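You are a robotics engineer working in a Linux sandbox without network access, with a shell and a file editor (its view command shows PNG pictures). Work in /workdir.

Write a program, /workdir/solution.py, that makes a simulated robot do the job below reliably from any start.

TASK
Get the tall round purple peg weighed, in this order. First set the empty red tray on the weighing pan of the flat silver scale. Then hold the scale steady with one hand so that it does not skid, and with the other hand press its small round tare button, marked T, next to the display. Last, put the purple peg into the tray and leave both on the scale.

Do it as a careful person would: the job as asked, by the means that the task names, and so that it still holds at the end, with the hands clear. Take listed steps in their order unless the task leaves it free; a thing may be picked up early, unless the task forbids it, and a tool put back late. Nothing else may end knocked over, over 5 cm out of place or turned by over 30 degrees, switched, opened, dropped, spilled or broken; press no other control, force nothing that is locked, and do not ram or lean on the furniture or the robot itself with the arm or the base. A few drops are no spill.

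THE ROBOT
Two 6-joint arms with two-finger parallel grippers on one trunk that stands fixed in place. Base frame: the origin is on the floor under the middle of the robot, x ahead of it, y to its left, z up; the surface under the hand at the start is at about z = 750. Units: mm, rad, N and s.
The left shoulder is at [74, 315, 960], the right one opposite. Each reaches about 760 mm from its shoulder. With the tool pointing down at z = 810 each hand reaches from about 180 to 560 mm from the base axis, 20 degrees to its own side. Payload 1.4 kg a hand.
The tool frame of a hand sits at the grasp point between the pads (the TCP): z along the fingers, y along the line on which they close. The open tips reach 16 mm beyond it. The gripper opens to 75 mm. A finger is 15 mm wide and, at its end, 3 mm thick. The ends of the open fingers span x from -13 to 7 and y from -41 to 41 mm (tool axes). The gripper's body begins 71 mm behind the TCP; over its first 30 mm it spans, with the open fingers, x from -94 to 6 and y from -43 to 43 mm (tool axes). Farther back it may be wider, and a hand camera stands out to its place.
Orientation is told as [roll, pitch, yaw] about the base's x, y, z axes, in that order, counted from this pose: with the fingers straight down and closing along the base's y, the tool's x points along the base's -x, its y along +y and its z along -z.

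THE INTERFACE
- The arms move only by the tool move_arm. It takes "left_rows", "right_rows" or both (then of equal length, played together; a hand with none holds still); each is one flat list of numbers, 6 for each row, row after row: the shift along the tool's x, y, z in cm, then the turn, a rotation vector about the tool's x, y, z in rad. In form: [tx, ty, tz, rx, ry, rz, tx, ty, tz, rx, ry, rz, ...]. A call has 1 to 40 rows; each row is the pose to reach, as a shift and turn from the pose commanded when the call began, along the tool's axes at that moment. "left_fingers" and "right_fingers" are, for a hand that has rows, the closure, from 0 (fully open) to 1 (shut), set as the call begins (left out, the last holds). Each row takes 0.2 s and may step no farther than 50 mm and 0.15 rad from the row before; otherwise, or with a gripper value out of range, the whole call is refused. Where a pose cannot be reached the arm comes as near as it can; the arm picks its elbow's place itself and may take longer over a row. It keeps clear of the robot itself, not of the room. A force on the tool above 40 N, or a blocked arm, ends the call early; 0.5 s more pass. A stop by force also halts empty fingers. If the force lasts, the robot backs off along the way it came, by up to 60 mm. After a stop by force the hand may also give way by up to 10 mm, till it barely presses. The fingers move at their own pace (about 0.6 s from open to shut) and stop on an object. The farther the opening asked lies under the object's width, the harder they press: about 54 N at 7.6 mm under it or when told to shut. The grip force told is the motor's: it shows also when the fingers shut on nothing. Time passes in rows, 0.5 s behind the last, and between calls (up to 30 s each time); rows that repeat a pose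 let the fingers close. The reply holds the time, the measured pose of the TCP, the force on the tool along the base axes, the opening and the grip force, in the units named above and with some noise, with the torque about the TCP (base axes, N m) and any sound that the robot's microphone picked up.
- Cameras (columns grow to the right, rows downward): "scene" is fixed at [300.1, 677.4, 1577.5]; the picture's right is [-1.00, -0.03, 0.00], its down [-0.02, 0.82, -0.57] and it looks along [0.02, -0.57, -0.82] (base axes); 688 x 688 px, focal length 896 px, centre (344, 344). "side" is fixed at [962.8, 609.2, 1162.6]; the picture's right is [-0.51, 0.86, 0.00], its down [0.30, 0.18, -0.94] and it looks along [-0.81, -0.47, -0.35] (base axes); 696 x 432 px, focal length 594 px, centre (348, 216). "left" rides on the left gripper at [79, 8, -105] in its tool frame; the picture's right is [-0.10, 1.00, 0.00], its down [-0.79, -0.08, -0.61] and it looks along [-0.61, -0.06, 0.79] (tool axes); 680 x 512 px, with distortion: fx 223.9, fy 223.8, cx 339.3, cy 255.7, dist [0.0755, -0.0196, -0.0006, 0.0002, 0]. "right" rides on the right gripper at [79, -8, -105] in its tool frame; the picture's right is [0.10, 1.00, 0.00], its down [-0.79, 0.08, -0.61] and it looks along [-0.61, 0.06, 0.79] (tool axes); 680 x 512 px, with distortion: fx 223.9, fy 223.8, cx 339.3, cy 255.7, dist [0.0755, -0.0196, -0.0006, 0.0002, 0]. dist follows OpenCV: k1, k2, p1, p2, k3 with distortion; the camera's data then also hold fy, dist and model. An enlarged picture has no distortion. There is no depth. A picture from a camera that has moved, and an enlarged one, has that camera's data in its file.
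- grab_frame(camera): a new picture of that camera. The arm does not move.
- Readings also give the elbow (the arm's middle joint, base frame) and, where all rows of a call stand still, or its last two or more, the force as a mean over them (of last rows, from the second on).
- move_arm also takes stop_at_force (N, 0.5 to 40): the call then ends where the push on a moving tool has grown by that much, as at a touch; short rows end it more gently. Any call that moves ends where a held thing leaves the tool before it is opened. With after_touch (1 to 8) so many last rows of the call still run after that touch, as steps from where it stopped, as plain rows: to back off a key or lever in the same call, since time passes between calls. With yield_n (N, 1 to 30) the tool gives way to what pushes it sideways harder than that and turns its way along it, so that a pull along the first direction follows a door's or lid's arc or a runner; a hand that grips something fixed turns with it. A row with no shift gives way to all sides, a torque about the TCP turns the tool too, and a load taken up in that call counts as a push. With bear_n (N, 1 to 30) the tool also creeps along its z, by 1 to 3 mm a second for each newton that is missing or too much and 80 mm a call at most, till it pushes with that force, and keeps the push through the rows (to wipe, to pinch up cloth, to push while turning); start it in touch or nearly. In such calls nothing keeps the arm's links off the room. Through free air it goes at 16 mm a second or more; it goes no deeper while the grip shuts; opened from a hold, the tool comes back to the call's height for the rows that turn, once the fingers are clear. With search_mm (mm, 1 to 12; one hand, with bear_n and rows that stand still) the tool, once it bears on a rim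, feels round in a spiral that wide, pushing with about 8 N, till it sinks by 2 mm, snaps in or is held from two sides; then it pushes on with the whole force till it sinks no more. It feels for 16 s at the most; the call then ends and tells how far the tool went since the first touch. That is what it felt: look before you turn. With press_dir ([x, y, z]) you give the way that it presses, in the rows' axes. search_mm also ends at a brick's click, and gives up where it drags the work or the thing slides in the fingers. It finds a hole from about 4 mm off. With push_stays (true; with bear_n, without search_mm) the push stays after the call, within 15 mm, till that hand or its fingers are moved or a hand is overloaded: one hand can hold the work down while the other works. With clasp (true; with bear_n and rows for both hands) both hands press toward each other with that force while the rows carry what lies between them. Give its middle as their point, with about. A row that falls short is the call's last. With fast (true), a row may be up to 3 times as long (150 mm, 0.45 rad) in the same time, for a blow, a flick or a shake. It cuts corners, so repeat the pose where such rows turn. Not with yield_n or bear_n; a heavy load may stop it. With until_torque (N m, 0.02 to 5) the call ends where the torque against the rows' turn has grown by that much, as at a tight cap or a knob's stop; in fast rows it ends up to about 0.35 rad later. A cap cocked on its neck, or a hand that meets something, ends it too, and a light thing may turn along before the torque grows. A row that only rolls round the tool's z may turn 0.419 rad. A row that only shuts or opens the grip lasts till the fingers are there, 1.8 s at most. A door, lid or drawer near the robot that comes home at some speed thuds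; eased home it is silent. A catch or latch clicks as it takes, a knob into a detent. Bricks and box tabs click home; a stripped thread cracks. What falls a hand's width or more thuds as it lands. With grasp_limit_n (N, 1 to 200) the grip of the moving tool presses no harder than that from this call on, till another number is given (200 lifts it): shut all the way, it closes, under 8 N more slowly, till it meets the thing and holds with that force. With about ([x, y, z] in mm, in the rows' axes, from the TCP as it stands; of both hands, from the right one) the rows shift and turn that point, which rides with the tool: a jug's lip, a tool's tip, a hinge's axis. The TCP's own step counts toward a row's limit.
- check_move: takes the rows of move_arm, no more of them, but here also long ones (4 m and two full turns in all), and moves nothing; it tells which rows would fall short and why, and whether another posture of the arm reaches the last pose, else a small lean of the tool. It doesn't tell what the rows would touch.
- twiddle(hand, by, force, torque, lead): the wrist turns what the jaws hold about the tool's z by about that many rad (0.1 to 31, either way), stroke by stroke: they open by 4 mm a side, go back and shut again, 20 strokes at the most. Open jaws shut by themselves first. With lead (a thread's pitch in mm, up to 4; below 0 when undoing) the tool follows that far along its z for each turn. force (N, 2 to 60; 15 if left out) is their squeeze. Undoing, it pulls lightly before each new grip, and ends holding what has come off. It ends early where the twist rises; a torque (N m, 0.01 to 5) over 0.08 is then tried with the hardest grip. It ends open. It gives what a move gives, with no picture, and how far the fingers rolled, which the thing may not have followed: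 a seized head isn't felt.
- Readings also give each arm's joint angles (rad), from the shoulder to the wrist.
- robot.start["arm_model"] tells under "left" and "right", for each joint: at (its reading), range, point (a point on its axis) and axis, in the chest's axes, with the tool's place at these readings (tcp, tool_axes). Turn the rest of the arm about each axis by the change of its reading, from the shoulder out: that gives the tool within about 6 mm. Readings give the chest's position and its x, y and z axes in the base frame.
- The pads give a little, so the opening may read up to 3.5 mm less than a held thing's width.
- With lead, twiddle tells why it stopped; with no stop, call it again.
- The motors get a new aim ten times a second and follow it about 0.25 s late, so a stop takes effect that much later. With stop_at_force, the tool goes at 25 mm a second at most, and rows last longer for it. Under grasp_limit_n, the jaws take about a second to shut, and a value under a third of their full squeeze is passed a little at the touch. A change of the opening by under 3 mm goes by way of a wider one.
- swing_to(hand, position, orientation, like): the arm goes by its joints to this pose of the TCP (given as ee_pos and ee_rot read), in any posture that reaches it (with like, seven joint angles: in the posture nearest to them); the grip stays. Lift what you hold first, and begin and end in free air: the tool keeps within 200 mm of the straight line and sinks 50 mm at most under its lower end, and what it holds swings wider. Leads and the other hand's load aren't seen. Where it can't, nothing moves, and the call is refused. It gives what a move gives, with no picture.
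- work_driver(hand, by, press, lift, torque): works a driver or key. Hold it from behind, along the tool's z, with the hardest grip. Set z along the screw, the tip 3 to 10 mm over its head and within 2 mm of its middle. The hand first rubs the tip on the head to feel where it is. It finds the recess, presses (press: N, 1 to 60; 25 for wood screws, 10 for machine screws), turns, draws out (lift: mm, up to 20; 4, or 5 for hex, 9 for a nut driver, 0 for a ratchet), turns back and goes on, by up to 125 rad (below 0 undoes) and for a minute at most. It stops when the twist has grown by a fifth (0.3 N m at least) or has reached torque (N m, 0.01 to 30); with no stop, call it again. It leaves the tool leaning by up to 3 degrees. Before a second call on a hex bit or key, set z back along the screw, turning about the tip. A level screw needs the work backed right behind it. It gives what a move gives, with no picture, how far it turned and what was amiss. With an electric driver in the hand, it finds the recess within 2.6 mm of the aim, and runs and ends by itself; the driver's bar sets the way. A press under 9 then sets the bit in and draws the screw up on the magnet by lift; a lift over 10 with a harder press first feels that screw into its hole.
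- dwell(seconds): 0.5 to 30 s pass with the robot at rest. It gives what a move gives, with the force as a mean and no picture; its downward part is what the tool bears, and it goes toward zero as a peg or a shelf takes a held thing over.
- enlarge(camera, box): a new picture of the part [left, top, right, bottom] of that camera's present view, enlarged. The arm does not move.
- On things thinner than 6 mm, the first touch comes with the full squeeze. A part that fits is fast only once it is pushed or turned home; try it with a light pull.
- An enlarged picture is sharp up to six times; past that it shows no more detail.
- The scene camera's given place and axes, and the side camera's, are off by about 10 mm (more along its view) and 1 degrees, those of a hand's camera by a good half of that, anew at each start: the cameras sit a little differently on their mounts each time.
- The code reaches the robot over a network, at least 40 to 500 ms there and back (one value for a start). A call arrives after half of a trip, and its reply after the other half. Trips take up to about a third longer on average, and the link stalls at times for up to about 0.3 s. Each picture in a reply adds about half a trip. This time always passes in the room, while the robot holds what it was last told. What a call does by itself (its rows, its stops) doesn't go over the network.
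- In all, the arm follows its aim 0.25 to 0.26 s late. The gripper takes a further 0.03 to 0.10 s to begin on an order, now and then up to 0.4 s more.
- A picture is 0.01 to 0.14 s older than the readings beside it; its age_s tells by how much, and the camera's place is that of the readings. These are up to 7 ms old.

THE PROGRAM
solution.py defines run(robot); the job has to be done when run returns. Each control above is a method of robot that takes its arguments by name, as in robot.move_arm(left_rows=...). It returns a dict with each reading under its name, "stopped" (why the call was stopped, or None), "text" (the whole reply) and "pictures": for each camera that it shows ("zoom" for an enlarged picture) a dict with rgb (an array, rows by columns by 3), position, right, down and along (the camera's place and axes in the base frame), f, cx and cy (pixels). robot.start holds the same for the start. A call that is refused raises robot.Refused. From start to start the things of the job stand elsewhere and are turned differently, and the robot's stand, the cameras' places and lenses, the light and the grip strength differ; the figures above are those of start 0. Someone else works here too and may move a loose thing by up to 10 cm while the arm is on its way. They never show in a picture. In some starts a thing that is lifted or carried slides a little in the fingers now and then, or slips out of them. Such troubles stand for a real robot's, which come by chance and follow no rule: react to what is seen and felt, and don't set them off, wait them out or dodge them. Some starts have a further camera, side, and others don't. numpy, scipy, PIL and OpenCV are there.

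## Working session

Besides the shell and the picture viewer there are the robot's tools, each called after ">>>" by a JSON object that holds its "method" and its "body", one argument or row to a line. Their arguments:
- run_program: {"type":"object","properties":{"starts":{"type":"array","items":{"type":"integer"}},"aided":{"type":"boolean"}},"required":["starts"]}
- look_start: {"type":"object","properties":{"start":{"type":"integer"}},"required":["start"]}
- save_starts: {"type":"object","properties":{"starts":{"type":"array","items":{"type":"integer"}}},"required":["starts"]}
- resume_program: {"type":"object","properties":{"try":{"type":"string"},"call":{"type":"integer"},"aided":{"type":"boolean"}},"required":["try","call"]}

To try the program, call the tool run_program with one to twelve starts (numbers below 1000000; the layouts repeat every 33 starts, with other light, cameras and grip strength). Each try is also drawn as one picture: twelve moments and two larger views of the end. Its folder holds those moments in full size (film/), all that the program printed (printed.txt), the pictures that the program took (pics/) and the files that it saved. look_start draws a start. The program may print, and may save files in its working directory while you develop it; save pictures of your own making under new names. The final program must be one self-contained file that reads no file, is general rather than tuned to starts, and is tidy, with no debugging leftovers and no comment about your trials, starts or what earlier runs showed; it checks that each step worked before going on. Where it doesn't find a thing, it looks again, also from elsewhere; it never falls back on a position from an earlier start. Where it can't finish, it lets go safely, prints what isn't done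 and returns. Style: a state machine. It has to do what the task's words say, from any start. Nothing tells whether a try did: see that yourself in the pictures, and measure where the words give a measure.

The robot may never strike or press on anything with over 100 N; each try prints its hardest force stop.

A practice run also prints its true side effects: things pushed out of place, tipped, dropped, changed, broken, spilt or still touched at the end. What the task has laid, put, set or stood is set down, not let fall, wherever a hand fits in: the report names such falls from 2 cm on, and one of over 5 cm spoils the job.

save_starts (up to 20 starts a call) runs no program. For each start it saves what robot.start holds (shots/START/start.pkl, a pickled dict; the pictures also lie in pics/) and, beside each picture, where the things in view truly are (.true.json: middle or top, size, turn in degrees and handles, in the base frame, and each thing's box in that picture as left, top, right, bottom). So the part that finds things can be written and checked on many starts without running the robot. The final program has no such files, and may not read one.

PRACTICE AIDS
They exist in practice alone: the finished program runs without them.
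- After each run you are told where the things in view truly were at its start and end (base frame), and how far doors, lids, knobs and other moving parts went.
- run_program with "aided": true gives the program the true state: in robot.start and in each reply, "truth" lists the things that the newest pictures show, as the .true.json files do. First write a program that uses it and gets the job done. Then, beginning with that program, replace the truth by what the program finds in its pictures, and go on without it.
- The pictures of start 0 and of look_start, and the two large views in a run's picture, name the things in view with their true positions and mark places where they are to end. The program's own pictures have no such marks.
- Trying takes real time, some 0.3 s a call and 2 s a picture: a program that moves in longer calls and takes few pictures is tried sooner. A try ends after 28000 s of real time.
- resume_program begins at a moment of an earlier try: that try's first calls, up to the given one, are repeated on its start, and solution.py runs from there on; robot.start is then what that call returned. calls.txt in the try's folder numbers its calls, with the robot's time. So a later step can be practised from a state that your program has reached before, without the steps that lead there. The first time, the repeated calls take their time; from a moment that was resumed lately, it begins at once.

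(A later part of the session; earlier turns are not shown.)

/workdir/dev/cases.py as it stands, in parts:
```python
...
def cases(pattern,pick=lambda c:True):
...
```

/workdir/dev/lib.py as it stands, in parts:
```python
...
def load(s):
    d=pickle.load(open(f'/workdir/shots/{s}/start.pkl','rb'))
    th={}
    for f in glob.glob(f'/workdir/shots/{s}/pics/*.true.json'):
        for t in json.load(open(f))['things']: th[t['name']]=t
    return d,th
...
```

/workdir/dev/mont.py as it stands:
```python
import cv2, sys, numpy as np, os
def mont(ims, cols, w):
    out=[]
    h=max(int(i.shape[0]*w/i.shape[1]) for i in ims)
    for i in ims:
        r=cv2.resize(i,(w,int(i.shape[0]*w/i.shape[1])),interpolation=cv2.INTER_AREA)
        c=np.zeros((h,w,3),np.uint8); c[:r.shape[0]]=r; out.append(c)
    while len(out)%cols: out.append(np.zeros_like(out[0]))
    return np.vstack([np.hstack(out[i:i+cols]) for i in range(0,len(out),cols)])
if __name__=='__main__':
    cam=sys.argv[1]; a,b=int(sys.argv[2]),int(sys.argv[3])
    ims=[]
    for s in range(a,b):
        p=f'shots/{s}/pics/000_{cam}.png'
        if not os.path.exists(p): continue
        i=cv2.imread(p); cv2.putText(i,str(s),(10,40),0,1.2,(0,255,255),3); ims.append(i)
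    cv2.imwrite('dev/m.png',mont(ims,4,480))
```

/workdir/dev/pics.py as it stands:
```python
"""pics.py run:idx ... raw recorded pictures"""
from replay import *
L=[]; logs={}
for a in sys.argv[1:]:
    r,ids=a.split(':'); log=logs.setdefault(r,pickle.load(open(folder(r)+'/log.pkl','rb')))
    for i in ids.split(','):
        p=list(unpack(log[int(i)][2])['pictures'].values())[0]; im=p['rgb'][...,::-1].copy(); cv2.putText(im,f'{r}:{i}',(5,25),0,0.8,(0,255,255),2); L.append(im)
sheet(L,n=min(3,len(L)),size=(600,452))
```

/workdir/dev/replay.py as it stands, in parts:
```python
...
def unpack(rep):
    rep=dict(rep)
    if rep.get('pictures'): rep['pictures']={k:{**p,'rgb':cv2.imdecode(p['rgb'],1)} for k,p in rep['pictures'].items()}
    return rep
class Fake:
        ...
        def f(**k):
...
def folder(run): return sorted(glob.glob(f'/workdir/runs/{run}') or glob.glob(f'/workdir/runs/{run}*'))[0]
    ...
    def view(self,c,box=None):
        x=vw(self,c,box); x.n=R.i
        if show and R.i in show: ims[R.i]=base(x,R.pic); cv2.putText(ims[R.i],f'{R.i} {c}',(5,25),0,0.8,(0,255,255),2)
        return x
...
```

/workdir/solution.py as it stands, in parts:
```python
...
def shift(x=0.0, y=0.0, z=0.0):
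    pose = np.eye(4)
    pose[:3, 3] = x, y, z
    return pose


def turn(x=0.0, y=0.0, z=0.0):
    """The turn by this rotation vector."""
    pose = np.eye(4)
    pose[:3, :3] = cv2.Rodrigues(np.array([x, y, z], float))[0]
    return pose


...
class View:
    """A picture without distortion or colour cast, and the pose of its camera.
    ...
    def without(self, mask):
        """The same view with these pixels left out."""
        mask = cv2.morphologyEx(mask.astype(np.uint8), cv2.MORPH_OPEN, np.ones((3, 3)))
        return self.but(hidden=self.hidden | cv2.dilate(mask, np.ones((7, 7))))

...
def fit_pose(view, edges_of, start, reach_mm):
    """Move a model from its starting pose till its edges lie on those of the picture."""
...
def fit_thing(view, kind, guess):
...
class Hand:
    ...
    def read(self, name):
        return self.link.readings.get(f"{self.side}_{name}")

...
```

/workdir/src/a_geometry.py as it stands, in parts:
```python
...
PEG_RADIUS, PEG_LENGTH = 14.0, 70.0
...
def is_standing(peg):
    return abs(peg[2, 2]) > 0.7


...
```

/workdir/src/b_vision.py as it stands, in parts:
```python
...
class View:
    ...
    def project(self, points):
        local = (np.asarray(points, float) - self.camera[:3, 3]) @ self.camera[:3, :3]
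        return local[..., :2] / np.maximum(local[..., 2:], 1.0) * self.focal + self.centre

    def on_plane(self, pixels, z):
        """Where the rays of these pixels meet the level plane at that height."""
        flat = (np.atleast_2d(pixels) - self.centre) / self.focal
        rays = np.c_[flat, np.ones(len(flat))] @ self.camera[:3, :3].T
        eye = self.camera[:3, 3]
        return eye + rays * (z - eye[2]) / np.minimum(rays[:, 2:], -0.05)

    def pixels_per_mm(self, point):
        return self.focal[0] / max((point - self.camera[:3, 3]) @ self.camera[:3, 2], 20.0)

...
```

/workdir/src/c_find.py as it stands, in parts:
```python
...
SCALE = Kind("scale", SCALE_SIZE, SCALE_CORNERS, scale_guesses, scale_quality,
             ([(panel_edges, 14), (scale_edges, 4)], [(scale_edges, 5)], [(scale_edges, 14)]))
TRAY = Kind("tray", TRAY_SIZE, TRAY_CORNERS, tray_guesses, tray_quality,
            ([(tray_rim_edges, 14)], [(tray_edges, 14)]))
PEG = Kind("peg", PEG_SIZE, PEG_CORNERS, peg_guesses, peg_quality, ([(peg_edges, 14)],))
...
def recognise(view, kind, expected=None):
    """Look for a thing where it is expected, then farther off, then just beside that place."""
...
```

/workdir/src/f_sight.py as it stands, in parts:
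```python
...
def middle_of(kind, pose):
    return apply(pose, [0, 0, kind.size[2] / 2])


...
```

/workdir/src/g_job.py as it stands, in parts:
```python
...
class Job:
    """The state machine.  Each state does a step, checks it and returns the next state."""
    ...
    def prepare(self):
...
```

View /workdir/dev/m.png

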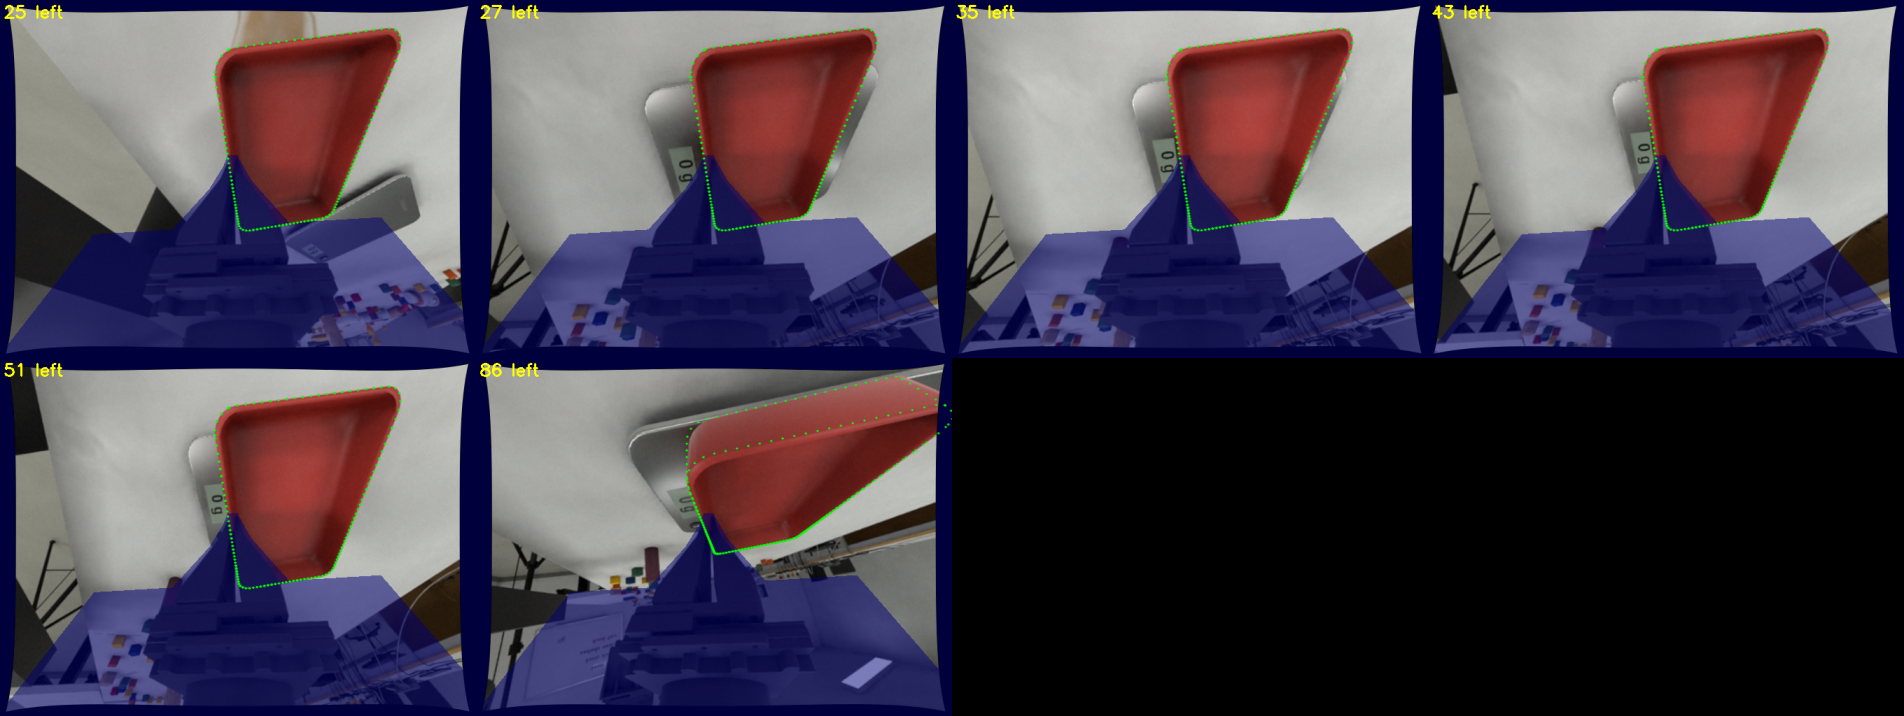

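```bash
cd /workdir/dev; cat lib.py | head -60; ls ../shots | head -50 | tr '\n' ' '; ls ../shots/2/pics; cat > t40.py <<'E'
from replay import *
import json
d=folder('018_start2'); log=pickle.load(open(d+'/log.pkl','rb')); cases=pickle.load(open(d+'/cases.pkl','rb'))
G={'__name__':'sol'}; exec(compile(open(d+'/solution.py').read(),'sol','exec'),G); S=types.SimpleNamespace(**G)
true=S.shift(489,59,750)@S.turn(z=np.radians(-64))
for c in cases:
    if c['kind']=='scale' and c['state']=='set_tray':
        pic=list(unpack(log[c['n']][2])['pictures'].values())[0]
        v=S.View(pic,c['camera'],S.HAND_SPREAD,c['pivot']); v.hidden=np.unpackbits(c['hidden'])[:v.hidden.size].reshape(v.hidden.shape)
        vv=v.without(v.is_purple|v.is_red)
        print(c['n'],'q',round(c['q'],2),'guess',c['guesses'][0][:3,3].round(),len(c['guesses']))
        for g in c['guesses']+[true]:
            m=S.fit_thing(vv,S.SCALE,g); f=S.fit_pose(vv,S.scale_edges,m.pose,3)
            print('    ',g[:2,3].round(),'->',m.pose[:3,3].round(),round(m.quality,2),np.round(f.support,2),np.round(f.seen,2))
        if c['n']>40: break
E
python3 t40.py
```

```text
import glob
for _f in sorted(glob.glob('/workdir/src/[a-y]_*.py')): exec(compile(open(_f).read(),_f,'exec'))
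import pickle, json, sys
from mont import mont
np.set_printoptions(precision=2,suppress=True,linewidth=200)
def load(s):
    d=pickle.load(open(f'/workdir/shots/{s}/start.pkl','rb'))
    th={}
    for f in glob.glob(f'/workdir/shots/{s}/pics/*.true.json'):
        for t in json.load(open(f))['things']: th[t['name']]=t
    return d,th
def reading(r,h):
    T=shift(*r[h+'_ee_pos']); T[:3,:3]=Rotation.from_euler('xyz',r[h+'_ee_rot']).as_matrix(); return T@TOOL_DOWN
def truepose(t): return shift(*t['centre'][:2],t['foot_top_z'][0])@turn(z=np.radians(t['yaw']))
def base(view,pic):
    rgb=pic['rgb']
    if pic.get('dist') is not None:
        lens=np.array([[view.focal[0],0,view.centre[0]],[0,view.focal[1],view.centre[1]],[0,0,1]]); rgb=cv2.undistort(rgb,lens,np.asarray(pic['dist'],float))
    im=rgb[...,::-1].copy(); im[view.hidden>0]=im[view.hidden>0]//2+np.array([60,0,0],'u1'); return im
def draw(im,view,edges_of,pose,col=(0,255,0),k=1):
    for e in edges_of(view,pose):
        for u in view.project(apply(pose,e.points)):
            if np.abs(u).max()<5000: cv2.circle(im,(int((u[0]+.5)*k*8-4),int((u[1]+.5)*k*8-4)),8,col,-1,cv2.LINE_AA,3)
    return im
0 1 10 11 12 13 14 15 16 17 18 19 2 20 21 22 23 24 25 26 27 28 29 3 30 31 32 33 34 35 36 37 38 39 4 5 6 7 8 9 000_left.json
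000_left.png
000_left.true.json
000_right.json
000_right.png
000_right.true.json
000_scene.json
000_scene.png
000_scene.true.json
000_side.json
000_side.png
000_side.true.json
27 q 0 guess [444.  65. 750.] 7
     [444.  65.] -> [444.  65. 750.] 0.0 [0. 0. 0.] [0. 0. 0.]
     [462.  65.] -> [466.  64. 747.] 0.0 [0.14 0.04 0.35] [0.29 1.   0.57]
     [453.  80.] -> [465.  90. 760.] 0.31 [0.42 0.09 0.28] [0.49 1.   0.97]
     [435.  80.] -> [435.  80. 750.] 0.0 [0. 0. 0.] [0. 0. 0.]
     [426.  65.] -> [426.  65. 750.] 0.0 [0. 0. 0.] [0. 0. 0.]
     [435.  49.] -> [435.  49. 750.] 0.0 [0. 0. 0.] [0. 0. 0.]
     [453.  49.] -> [453.  49. 750.] 0.0 [0. 0. 0.] [0. 0. 0.]
     [489.  59.] -> [489.  55. 754.] 0.95 [0.8 1.  0. ] [0.45 0.66 0.  ]
35 q 0 guess [443.  64. 750.] 9
     [443.  64.] -> [443.  64. 750.] 0.0 [0. 0. 0.] [0. 0. 0.]
     [308. -63.] -> [320. -60. 755.] 0.0 [0. 0. 0.] [0. 0. 0.]
     [325. -17.] -> [340. -34. 756.] 0.0 [0.16 0.75 0.2 ] [0.5  0.43 1.  ]
     [461.  64.] -> [467.  63. 752.] 0.0 [0.08 0.11 0.67] [0.28 1.   0.5 ]
     [452.  80.] -> [459.  86. 752.] 0.29 [0.3  0.   0.33] [0.36 1.   1.  ]
     [434.  80.] -> [434.  80. 750.] 0.0 [0. 0. 0.] [0. 0. 0.]
     [425.  64.] -> [419.  68. 750.] 0.1 [0.31 0.   0.  ] [0.48 1.   1.  ]
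     [434.  49.] -> [434.  49. 750.] 0.0 [0. 0. 0.] [0. 0. 0.]
     [452.  49.] -> [452.  49. 750.] 0.0 [0. 0. 0.] [0. 0. 0.]
     [489.  59.] -> [489.  53. 753.] 0.97 [0.98 1.   0.  ] [0.41 0.54 0.  ]
43 q 0 guess [443.  64. 750.] 8
     [443.  64.] -> [443.  64. 750.] 0.0 [0. 0. 0.] [0. 0. 0.]
     [297. -34.] -> [300. -37. 750.] 0.0 [0.11 0.04 0.33] [0.76 0.88 1.  ]
     [461.  64.] -> [475.  58. 746.] 0.36 [0.3 0.  0.5] [0.28 1.   0.73]
     [452.  80.] -> [461.  91. 757.] 0.32 [0.42 0.   0.33] [0.42 1.   1.  ]
     [434.  80.] -> [434.  80. 750.] 0.0 [0. 0. 0.] [0. 0. 0.]
     [425.  64.] -> [425.  64. 750.] 0.0 [0. 0. 0.] [0. 0. 0.]
     [434.  49.] -> [434.  49. 750.] 0.0 [0. 0. 0.] [0. 0. 0.]
     [452.  49.] -> [452.  49. 750.] 0.0 [0. 0. 0.] [0. 0. 0.]
     [489.  59.] -> [490.  55. 751.] 0.92 [0.76 1.   0.  ] [0.23 0.57 0.  ]
```

```bash
cd /workdir/dev; cat > t41.py <<'E'
from lib import *
import replay as R, io, contextlib
rows=[]
for d in sorted(glob.glob('/workdir/runs/01[3-8]_*')):
    try: log=pickle.load(open(d+'/log.pkl','rb'))
    except Exception: continue
    s=int(d.split('start')[1])%33; _,th=load(s)
    F=R.Fake(log,False); J=Job(F)
    try:
        J.prepare(); views=[J.sight.view(c) for c in J.sight.cameras]
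    except R.End as e: print(d,e); continue
    for kind,name in ((SCALE,'bench scale'),(TRAY,'sorting tray'),(PEG,'thick peg')):
        true=np.array(th[name]['centre'][:2]); est={}
        for v in views:
            m=recognise(v,kind)
            if m:
                mid=middle_of(kind,m.pose); h=PEG_RADIUS if kind is PEG and not is_standing(m.pose) else kind.size[2]/2
                est[v.source]=dict(q=m.quality,raw=mid[:2]-true,plane=v.on_plane(v.project(mid),750+h)[0,:2]-true,z=v.pixels_per_mm(mid),dist=norm(mid-v.camera[:3,3]),dz=mid[2]-750-h)
        rows.append((d,kind.name,est))
pickle.dump(rows,open('t41.pkl','wb'))
E
time python3 t41.py; cat > t42.py <<'E'
import pickle,numpy as np
from numpy.linalg import norm
rows=pickle.load(open('t41.pkl','rb'))
def st(x): x=np.array(x); return f'n{len(x):3d} med {np.median(x):5.1f} p90 {np.percentile(x,90):5.1f} max {x.max():5.1f}'
for k in('scale','tray','peg'):
    print(k)
    for c in('left','right','scene','side'):
        e=[r[2][c] for r in rows if r[1]==k and c in r[2] and norm(r[2][c]['plane'])<120]
        if e: print('  ',c,'raw',st([norm(x['raw']) for x in e]),'| plane',st([norm(x['plane']) for x in e]),'| mid',st([norm(x['plane']+x['raw'])/2 for x in e]))
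    res={n:[] for n in('best','meanplane','meanraw','meanboth','medboth')}
    for d,kk,est in rows:
        if kk!=k or not est: continue
        b=max(est.values(),key=lambda x:x['q']+0.3*x['z'])
        ok=[x for x in est.values() if norm(x['plane']-b['plane'])<80]
        res['best'].append(norm(b['plane'])); res['meanplane'].append(norm(np.mean([x['plane'] for x in ok],0))); res['meanraw'].append(norm(np.mean([x['raw'] for x in ok],0)))
        res['meanboth'].append(norm(np.mean([x['raw']+x['plane'] for x in ok],0))/2); res['medboth'].append(norm(np.median([x[w] for x in ok for w in('raw','plane')],0)))
    for n,v in res.items(): print('   ->',n,st(v))
E
python3 t42.py
```

```text
scale
   left raw n 34 med  13.8 p90  24.3 max  38.0 | plane n 34 med  15.9 p90  35.0 max  60.4 | mid n 34 med  15.2 p90  25.3 max  48.0
   right raw n 34 med  12.3 p90  18.8 max  25.7 | plane n 34 med  16.6 p90  30.1 max  40.1 | mid n 34 med  14.9 p90  24.4 max  31.6
   scene raw n 46 med  13.9 p90  25.2 max  32.1 | plane n 46 med  17.6 p90  34.2 max  44.9 | mid n 46 med  16.6 p90  29.7 max  33.1
   side raw n 48 med  10.4 p90  25.9 max  37.0 | plane n 48 med   9.9 p90  19.3 max  37.0 | mid n 48 med   9.5 p90  15.8 max  37.0
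   -> best n 50 med  17.8 p90  34.2 max  44.9
   -> meanplane n 50 med   9.6 p90  16.1 max  19.9
   -> meanraw n 50 med   8.3 p90  14.7 max  18.4
   -> meanboth n 50 med   7.6 p90  14.5 max  17.2
   -> medboth n 50 med   8.1 p90  15.3 max  17.9
tray
   left raw n 50 med  11.0 p90  26.1 max  58.2 | plane n 50 med  11.7 p90  28.7 max  50.9 | mid n 50 med  10.9 p90  27.4 max  48.1
   right raw n 20 med  34.3 p90  45.7 max 104.7 | plane n 20 med  39.5 p90  74.4 max 111.8 | mid n 20 med  32.6 p90  58.0 max 108.2
   scene raw n 47 med  16.4 p90  21.7 max  30.3 | plane n 47 med  14.8 p90  24.6 max  67.8 | mid n 47 med  15.4 p90  22.1 max  45.2
   side raw n 45 med  11.6 p90  20.1 max  34.1 | plane n 45 med  10.8 p90  21.4 max  32.8 | mid n 45 med   9.2 p90  18.8 max  32.2
   -> best n 50 med  14.4 p90  22.6 max  67.8
   -> meanplane n 50 med   8.8 p90  20.8 max  29.9
   -> meanraw n 50 med   7.8 p90  17.0 max  26.7
   -> meanboth n 50 med   7.0 p90  16.7 max  27.2
   -> medboth n 50 med   5.7 p90  14.6 max  24.8
peg
   left raw n  9 med  26.9 p90  59.2 max  70.9 | plane n  9 med  36.0 p90  64.1 max 100.5 | mid n  9 med  28.4 p90  61.5 max  84.9
   right raw n 50 med   8.0 p90  16.7 max  27.9 | plane n 50 med   9.3 p90  16.8 max  26.4 | mid n 50 med   8.6 p90  15.6 max  26.3
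   scene raw n 46 med  20.4 p90  33.4 max  44.2 | plane n 46 med  20.3 p90  40.6 max  48.4 | mid n 46 med  18.0 p90  36.0 max  43.1
   side raw n 49 med  13.8 p90  25.0 max  56.2 | plane n 49 med  10.6 p90  21.2 max  46.9 | mid n 49 med  10.0 p90  22.9 max  51.5
   -> best n 50 med   9.3 p90  23.6 max  48.4
   -> meanplane n 50 med   9.2 p90  18.3 max  21.8
   -> meanraw n 50 med   8.9 p90  16.4 max  25.2
   -> meanboth n 50 med   7.4 p90  15.7 max  23.5
   -> medboth n 50 med   6.8 p90  13.5 max  23.6
real	1m5.126s
user	1m4.432s
sys	0m1.307s
```

```bash
cd /workdir/dev; python3 replay.py 018_start18 > /tmp/r18.txt 2>&1; awk '/== hold_scale/{f=1} /== grasp_peg/{f=0} f' /tmp/r18.txt | cut -c1-190 | head -110
```

```text
== hold_scale tilt [[-0.8, 1.2, -1.3], [0.0, 0.0, 0.0]]
 36 50s l n5 d[56 82 31]  -> [290 113 869] F[ 3 -2  1] w74.6 
 37 52s l n3 d[0 0 0] {'left_fingers': 1.0} -> [289 112 870] F[ 3 -2 -1] w0.0 
 38 53s l n2 d[0 4 4]  -> [288 115 867] F[-3  0  0] w0.0 
      pic39 left scale q0.98 [353  11 753] yaw-102 lean0.03
      pic39 left peg q1.00 [ 184 -168  751] yaw3 lean0.02
 40 54s l n3 d[10 -4 51]  -> [279 101 821] F[-3  2  2] w0.0 
      pic41 left scale q0.94 [349   9 749] yaw-102 lean0.01
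      pic41 left peg q1.00 [ 183 -172  749] yaw-1 lean0.01
 42 57s l n3 d[-1 -3 30] {'stop_at_force': 18} -> [278  91 792] F[-2  1  2] w0.0 
      pic43 left scale q0.99 [351   7 750] yaw-102 lean0.03
      pic43 left peg q1.00 [ 183 -171  749] yaw0 lean0.03
 44 60s l n10 d[0 0 0] {'bear_n': 9, 'push_stays': True} -> [279  89 789] F[-2  3 11] w0.0 
== press_tare tilt [[-0.9, 3.5, 0.2], [0.0, 0.0, 0.0]]
 45 64s r n13 d[ 63 296  71]  -> [248 -37 872] F[-1 -2 -1] w74.9 
 46 66s r n3 d[0 0 0] {'right_fingers': 1.0} -> [249 -36 872] F[-1 -2  0] w0.0 
 47 67s r n2 d[-3 -7 -4]  -> [247 -41 872] F[ 2  4 -1] w0.0 
      pic48 right scale q0.94 [361  11 757] yaw-100 lean0.10
      pic48 right peg q1.00 [ 190 -166  745] yaw-0 lean0.07
 49 68s r n4 d[ 3  2 57]  -> [253 -31 823] F[-1 -2  1] w0.0 
      pic50 right scale q0.88 [353  22 746] yaw-98 lean0.05
      pic50 right peg q0.96 [ 194 -168  759] yaw-2 lean0.05
 51 70s r n2 d[-7  2  4]  -> [259 -31 818] F[-1  1  1] w0.0 
      pic52 right scale q0.88 [356  16 751] yaw-99 lean0.02
      pic52 right peg q0.90 [ 193 -166  757] yaw-3 lean0.06
 53 72s r n3 d[ 3  1 28] {'stop_at_force': 18} -> [262 -26 792] F[1 0 2] w0.0 
      pic54 right scale q0.81 [355  17 748] yaw-100 lean0.03
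      pic54 right peg q0.92 [ 195 -164  752] yaw-3 lean0.03
 55 76s r n9 d[0 0 0] {'bear_n': 5} -> [262 -26 783] F[-1 -3  9] w0.0  heard: click
 56 78s r n4 d[ -6   7 -54]  -> [259 -32 821] F[ 0  1 -2] w0.0 
 57 79s r n1 d[0 0 0] {'seconds': 1.0} -> [259 -32 822] F[ 1  0 -2] w0.0 
 58 81s l n4 d[-10  -2 -53]  -> [284  99 819] F[-1  0 -2] w0.0 
== check_tare tilt [[-0.9, 3.5, 0.2], [3.1, 0.9, 2.4]]
      pic59 right scale q0.87 [357  17 754] yaw-100 lean0.04
      pic60 right scale q0.87 [358  17 752] yaw-100 lean0.03
      pic60 digits 2
 61 84s r n1 d[0 0 0] {'seconds': 1.5} -> [259 -32 822] F[ 0  0 -2] w0.0 
      pic62 right scale q0.88 [357  17 754] yaw-100 lean0.04
      pic63 right scale q0.88 [358  16 753] yaw-100 lean0.04
      pic63 digits 2
 64 87s r n1 d[0 0 0] {'seconds': 1.5} -> [260 -32 822] F[-1  0 -2] w0.0 
      pic65 right scale q0.94 [356  14 749] yaw-101 lean0.04
      pic66 right scale q0.88 [358  16 753] yaw-100 lean0.03
      pic66 digits 2
 67 90s r n1 d[0 0 0] {'seconds': 1.5} -> [260 -32 822] F[-1  0 -2] w0.0 
check_tare: the scale does not show zero
== recover tilt [[-0.9, 3.5, 0.2], [3.1, 0.9, 2.4]]
 68 91s r n4 d[ -6  11 -59]  -> [259 -34 880] F[ 0  0 -2] w0.0 
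 69 93s r n3 d[0 0 0] {'right_fingers': 0.0} -> [260 -34 883] F[ 0  0 -1] w74.9 
 70 94s l n4 d[ -2 -21 -62]  -> [284 100 884] F[ 1  0 -2] w0.0 
 71 96s l n3 d[0 0 0] {'left_fingers': 0.0} -> [284 100 886] F[ 1  0 -1] w74.6 
== survey tilt [[-0.9, 3.5, 0.2], [3.1, 0.9, 2.4]]
      pic72 left scale q0.92 [349  11 752] yaw-102 lean0.02
      pic73 right scale q0.70 [ 271 -561  729] yaw110 lean0.06
      pic73 right scale q0.94 [354  15 750] yaw-100 lean0.04
      pic74 scene scale q0.95 [360   1 751] yaw-99 lean0.03
      pic75 side scale q0.94 [362  19 755] yaw-99 lean0.01
      pic76 side scale q0.93 [365  16 757] yaw-99 lean0.01
      pic72 left tray q1.00 [342   3 764] yaw76 lean0.03
      pic73 right tray q1.00 [349   9 765] yaw79 lean0.03
      pic74 scene tray q1.00 [351 -11 766] yaw79 lean0.01
      pic75 side tray q0.98 [343  27 765] yaw78 lean0.01
      pic77 right tray q0.99 [349   9 765] yaw79 lean0.04
      pic72 left peg q1.00 [ 181 -167  749] yaw4 lean0.03
      pic73 right peg q0.95 [ 194 -167  750] yaw0 lean0.03
      pic75 side peg q0.68 [ 206 -163  763] yaw155 lean1.57
      pic75 side peg q0.68 [ 206 -163  763] yaw155 lean1.57
      pic78 right peg q0.91 [ 194 -165  753] yaw0 lean0.03
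== inspect tilt [[-0.9, 3.5, 0.2], [3.1, 0.9, 2.4]]
 79 103s l n10 d[  29  203 -128]  -> [300 332 946] F[ 1  0 -3] w74.6 
 80 105s r n6 d[-32  81  12]  -> [329  25 896] F[-4 -5  0] w74.9 
      pic81 right scale q0.95 [353  16 752] yaw-100 lean0.02
      pic81 right tray q1.00 [349   8 768] yaw80 lean0.01
      pic81 right peg q0.71 [ 196 -171  749] yaw1 lean0.01
== grasp_tray tilt [[-0.9, 3.5, 0.2], [1.9, 0.5, -0.6]]
 82 109s r n14 d[ -30 -357  -49]  -> [ 300 -332  951] F[ 0  2 -2] w74.9 
 83 114s l n22 d[  21 -302   47]  -> [290  36 894] F[-1  2  0] w74.6 
 84 116s l n3 d[0 0 0] {'left_fingers': 0.44} -> [291  35 894] F[-2  3 -1] w41.6 
 85 117s l n2 d[  2   4 -12]  -> [293  37 901] F[ 0 -1 -1] w41.6 
      pic86 left tray q1.00 [342   2 769] yaw77 lean0.04
 87 119s l n4 d[-7 -7 72]  -> [295  17 838] F[-2  2  0] w41.6 
      pic88 left tray q1.00 [344  -2 768] yaw77 lean0.00
 89 122s l n3 d[ 4 -5 47] {'stop_at_force': 18} -> [298  10 794] F[ 2 -1  1] w41.6 
      pic90 left tray q0.96 [345  -2 768] yaw77 lean0.00
 91 124s l n3 d[0 0 0] {'left_fingers': 1.0} -> [299   9 794] F[-1  2  3] w2.3 
 92 125s l n3 d[0 0 0] {'left_fingers': 1.0} -> [300   9 794] F[0 0 3] w2.3 
 93 127s l n4 d[ -9  10 -38]  -> [298  11 821] F[ 0  0 -5] w2.3 
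      pic94 left tray q0.99 [ 3 45 30] yaw0 lean2.95 LOAD [ 3.3 44.8 29.6]
== set_tray tilt [[0.2, 1.6, -4.1], [1.9, 0.5, -0.6]]
 95 128s l n3 d[22 25  5]  -> [329  22 824] F[-3  2  0] w2.3 
      pic96 left tray q0.98 [ 3 45 30] yaw0 lean2.95 LOAD [ 3.3 44.8 29.8]
      pic96 left scale q0.93 [354   7 751] yaw-102 lean0.01
      pic96 left peg q0.65 [ 146 -237  752] yaw49 lean1.55
 97 131s l n3 d[ -6 -10  24] {'stop_at_force': 18} -> [324  13 804] F[1 0 1] w2.3 
      pic98 left tray q0.98 [ 3 45 30] yaw0 lean2.95 LOAD [ 3.3 44.8 29.9]
      pic98 left scale q0.98 [351   4 748] yaw-102 lean0.02
 99 133s l n6 d[0 0 0] {'bear_n': 2} -> [326  12 794] F[0 1 3] w2.3 
100 135s l n3 d[0 0 0] {'left_fingers': 0.54} -> [325  13 791] F[-1  2  2] w34.3 
101 136s l n4 d[ -4   7 -70]  -> [320  21 851] F[ 0  0 -3] w34.3 
== inspect tilt [[0.5, 1.4, -2.6], [1.9, 0.5, -0.6]]
102 138s l n3 d[ -6   5 -36]  -> [319  23 887] F[ 0  0 -1] w34.3 
103 142s l n20 d[ -4  13 -14]  -> [331  18 905] F[ 1  0 -1] w34.3 
104 144s l n3 d[0 0 0] {'left_fingers': 0.0} -> [330  18 905] F[ 0  0 -2] w74.9 
      pic105 left scale q0.96 [356  13 749] yaw-102 lean0.02
      pic105 left tray q1.00 [374   5 768] yaw77 lean0.01
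      pic105 left peg q0.96 [ 187 -168  749] yaw-0 lean0.00
== hold_scale tilt [[-0.8, 1.1, -1.8], [1.9, 0.5, -0.6]]
106 147s l n6 d[63 87 37]  -> [288 112 866] F[ 3 -1  0] w74.9 
107 148s l n3 d[0 0 0] {'left_fingers': 1.0} -> [288 112 866] F[ 2 -1  0] w0.0 
108 149s l n2 d[-3  2 -6]  -> [288 116 868] F[ 0 -1 -2] w0.0 
```

```bash
cd /workdir/dev; awk '/== set_tray/{f=1} /== hold_scale/{if(f)exit} f' /tmp/r18.txt | cut -c1-170; python3 pics.py 018_start18:29,35,39,43,48,54,59,60,74
```

```text
== set_tray tilt [[-1.0, 1.0, -0.3], [0.0, 0.0, 0.0]]
 23 30s l n24 d[ 205 -181  -57]  -> [325  32 824] F[-2  3  0] w2.0 
      pic24 left tray q0.99 [ 6 45 38] yaw-180 lean2.97 LOAD [ 6.5 44.8 37.8]
      pic24 left scale q0.94 [350   2 752] yaw-102 lean0.03
 25 31s l n3 d[-23   1  -2]  -> [321   8 830] F[-2  4 -1] w2.0 
      pic26 left tray q0.99 [ 6 45 38] yaw-179 lean2.97 LOAD [ 6.4 44.9 38.2]
      pic26 left scale q0.91 [352   4 751] yaw-102 lean0.01
 27 34s l n3 d[10 -2 22] {'stop_at_force': 18} -> [323  11 810] F[ 0 -1  1] w2.0 
      pic28 left tray q0.99 [ 6 45 38] yaw-179 lean2.97 LOAD [ 6.4 44.9 38.2]
      pic28 left scale q0.93 [353   6 750] yaw-102 lean0.00
 29 36s l n6 d[0 0 0] {'bear_n': 2} -> [324  10 804] F[-1  1  3] w2.0 
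 30 38s l n3 d[0 0 0] {'left_fingers': 0.55} -> [325  10 803] F[-1  1  3] w34.0 
 31 39s l n4 d[ -6   5 -70]  -> [320  19 861] F[-2 -1 -1] w34.0 
== inspect tilt [[0.6, 1.6, -2.5], [0.0, 0.0, 0.0]]
 32 40s l n2 d[ -4   4 -26]  -> [320  19 887] F[ 0 -1 -2] w34.0 
 33 45s l n20 d[  4   8 -12]  -> [329  22 901] F[ 2 -4  1] w34.0 
 34 47s l n3 d[0 0 0] {'left_fingers': 0.0} -> [329  22 901] F[0 0 0] w74.6 
      pic35 left scale q0.96 [356  13 749] yaw-102 lean0.03
      pic35 left tray q1.00 [372   5 768] yaw-103 lean0.01
      pic35 left peg q1.00 [ 186 -169  748] yaw-1 lean0.02Traceback (most recent call last):
  File "/workdir/dev/pics.py", line 7, in <module>
    p=list(unpack(log[int(i)][2])['pictures'].values())[0]; im=p['rgb'][...,::-1].copy(); cv2.putText(im,f'{r}:{i}',(5,25),0,0.8,(0,255,255),2); L.append(im)
      ~~~~~~~~~~~~~~~~~~~~~~~~~~~~~~~~~~~~~~~~~~~~~~~~~^^^
IndexError: list index out of range
```

View /workdir/dev/m.png

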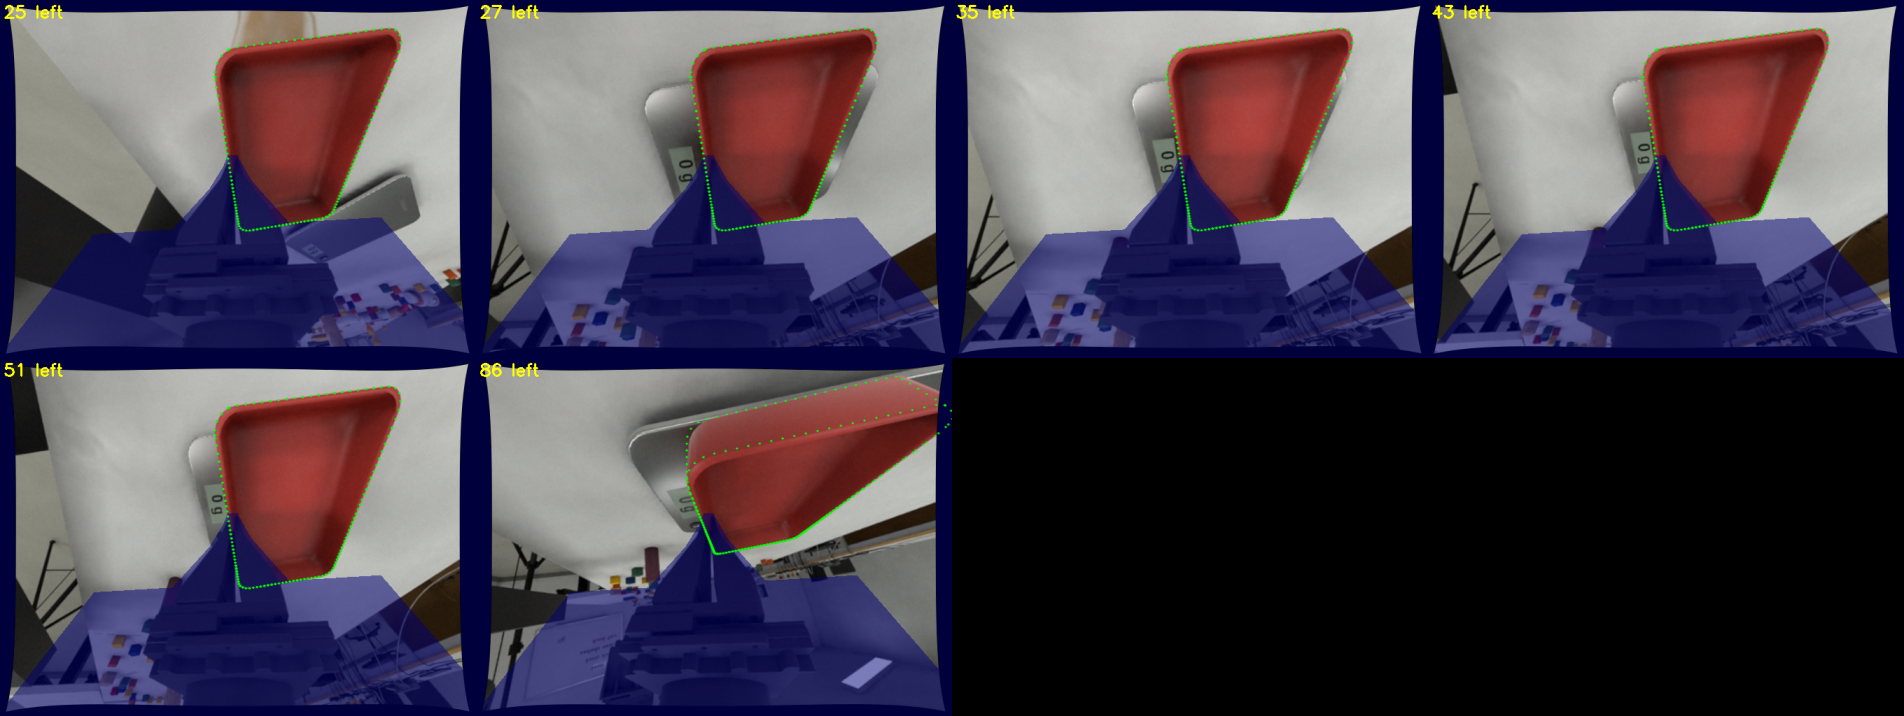

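```bash
cd /workdir/dev; python3 pics.py 018_start18:35,39,43,48,50,54,59,60,74 && echo ok
```

```text
ok
```

View /workdir/dev/m.png

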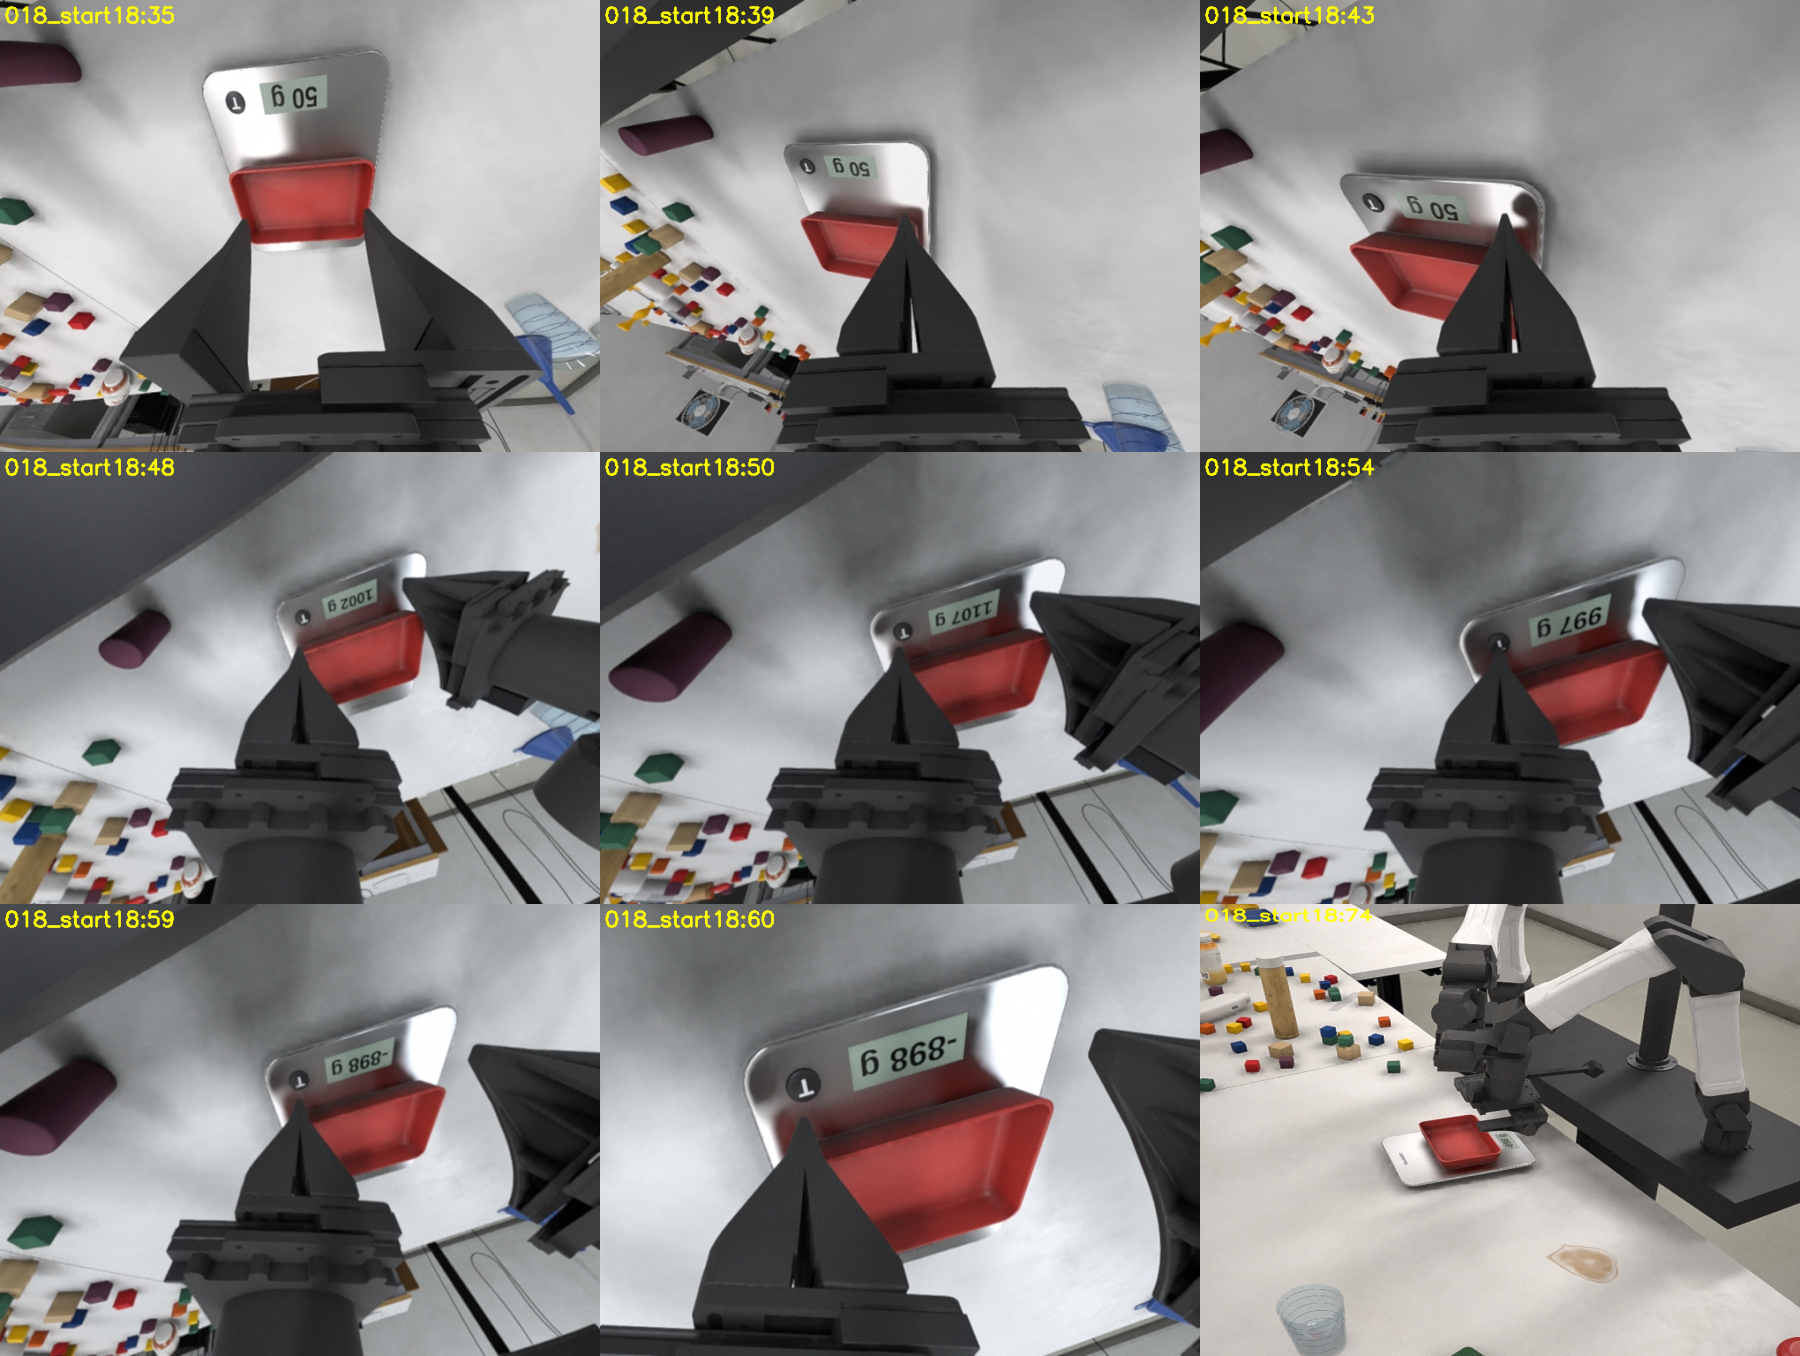

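```bash
cd /workdir/dev; cat > t43.py <<'E'
from replay import *
from numpy.linalg import inv
run=sys.argv[1]
d=folder(run); log=pickle.load(open(d+'/log.pkl','rb')); cases=pickle.load(open(d+'/cases.pkl','rb'))
G={'__name__':'sol'}; exec(compile(open(d+'/solution.py').read(),'sol','exec'),G); S=types.SimpleNamespace(**G)
for c in cases:
    if c['kind']=='scale' and c['state'] in('inspect','hold_scale','press_tare','check_tare') and c['pose'] is not None:
        rep=unpack(log[c['n']][2]); pic=list(rep['pictures'].values())[0]
        v=S.View(pic,c['camera'],S.LEVELLED_SPREAD,c['pivot']); v.hidden=np.unpackbits(c['hidden'])[:v.hidden.size].reshape(v.hidden.shape)
        m=S.recognise(v,S.TRAY,c['pose']@S.shift(0,18,18))
        tr=[t['centre'][:2] for t in rep.get('truth',[]) if 'tray' in t['name']]
        print(c['n'],c['state'],c['source'],None if not m else ((inv(c['pose'])@m.pose)[:3,3].round(),round(m.quality,2)),np.round(tr))
E
python3 t43.py 018_start18 | head -24
```

```text
35 inspect left (array([ 1., 19., 18.]), np.float64(1.0)) [[372.  12.]]
39 hold_scale left (array([ 4., 21., 14.]), np.float64(1.0)) [[372.  12.]]
41 hold_scale left (array([26., 21.,  3.]), np.float64(0.91)) [[343.  18.]]
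43 hold_scale left (array([ 4., -6., 15.]), np.float64(1.0)) [[343.  18.]]
48 press_tare right (array([-1., -9., 12.]), np.float64(1.0)) [[345.  14.]]
50 press_tare right (array([-17.,  -2.,  10.]), np.float64(0.94)) [[345.  13.]]
52 press_tare right (array([ 6., -2., 10.]), np.float64(1.0)) [[345.  12.]]
54 press_tare right (array([ 4., -1., 13.]), np.float64(1.0)) [[346.  11.]]
59 check_tare right (array([ 5., -1.,  9.]), np.float64(1.0)) [[347.  10.]]
60 check_tare right (array([ 5., -1., 10.]), np.float64(0.96)) [[347.  10.]]
62 check_tare right (array([ 5., -1.,  8.]), np.float64(1.0)) [[347.  10.]]
63 check_tare right (array([ 5., -0.,  9.]), np.float64(0.96)) [[347.  10.]]
65 check_tare right (array([ 5., -3., 15.]), np.float64(1.0)) [[347.  10.]]
66 check_tare right (array([ 5., -1., 10.]), np.float64(0.96)) [[347.  10.]]
81 inspect right (array([ 8., -5., 17.]), np.float64(0.9)) [[347.  10.]]
105 inspect left (array([ 0., 20., 18.]), np.float64(1.0)) [[373.  12.]]
109 hold_scale left (array([ 3., 22., 15.]), np.float64(1.0)) [[373.  12.]]
111 hold_scale left (array([ 6., 26., 12.]), np.float64(1.0)) [[373.  12.]]
113 hold_scale left (array([ 6., 26., 15.]), np.float64(1.0)) [[373.  12.]]
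118 press_tare right (array([-6., 27., -5.]), np.float64(0.94)) [[373.  12.]]
120 press_tare right (array([-5., 30.,  1.]), np.float64(1.0)) [[373.  12.]]
122 press_tare right (array([ 2., 11.,  9.]), np.float64(0.76)) [[373.  12.]]
124 press_tare right (array([-2., 26., 11.]), np.float64(0.98)) [[373.  12.]]
126 press_tare right (array([ 1., 24., 11.]), np.float64(0.9)) [[373.  12.]]
```

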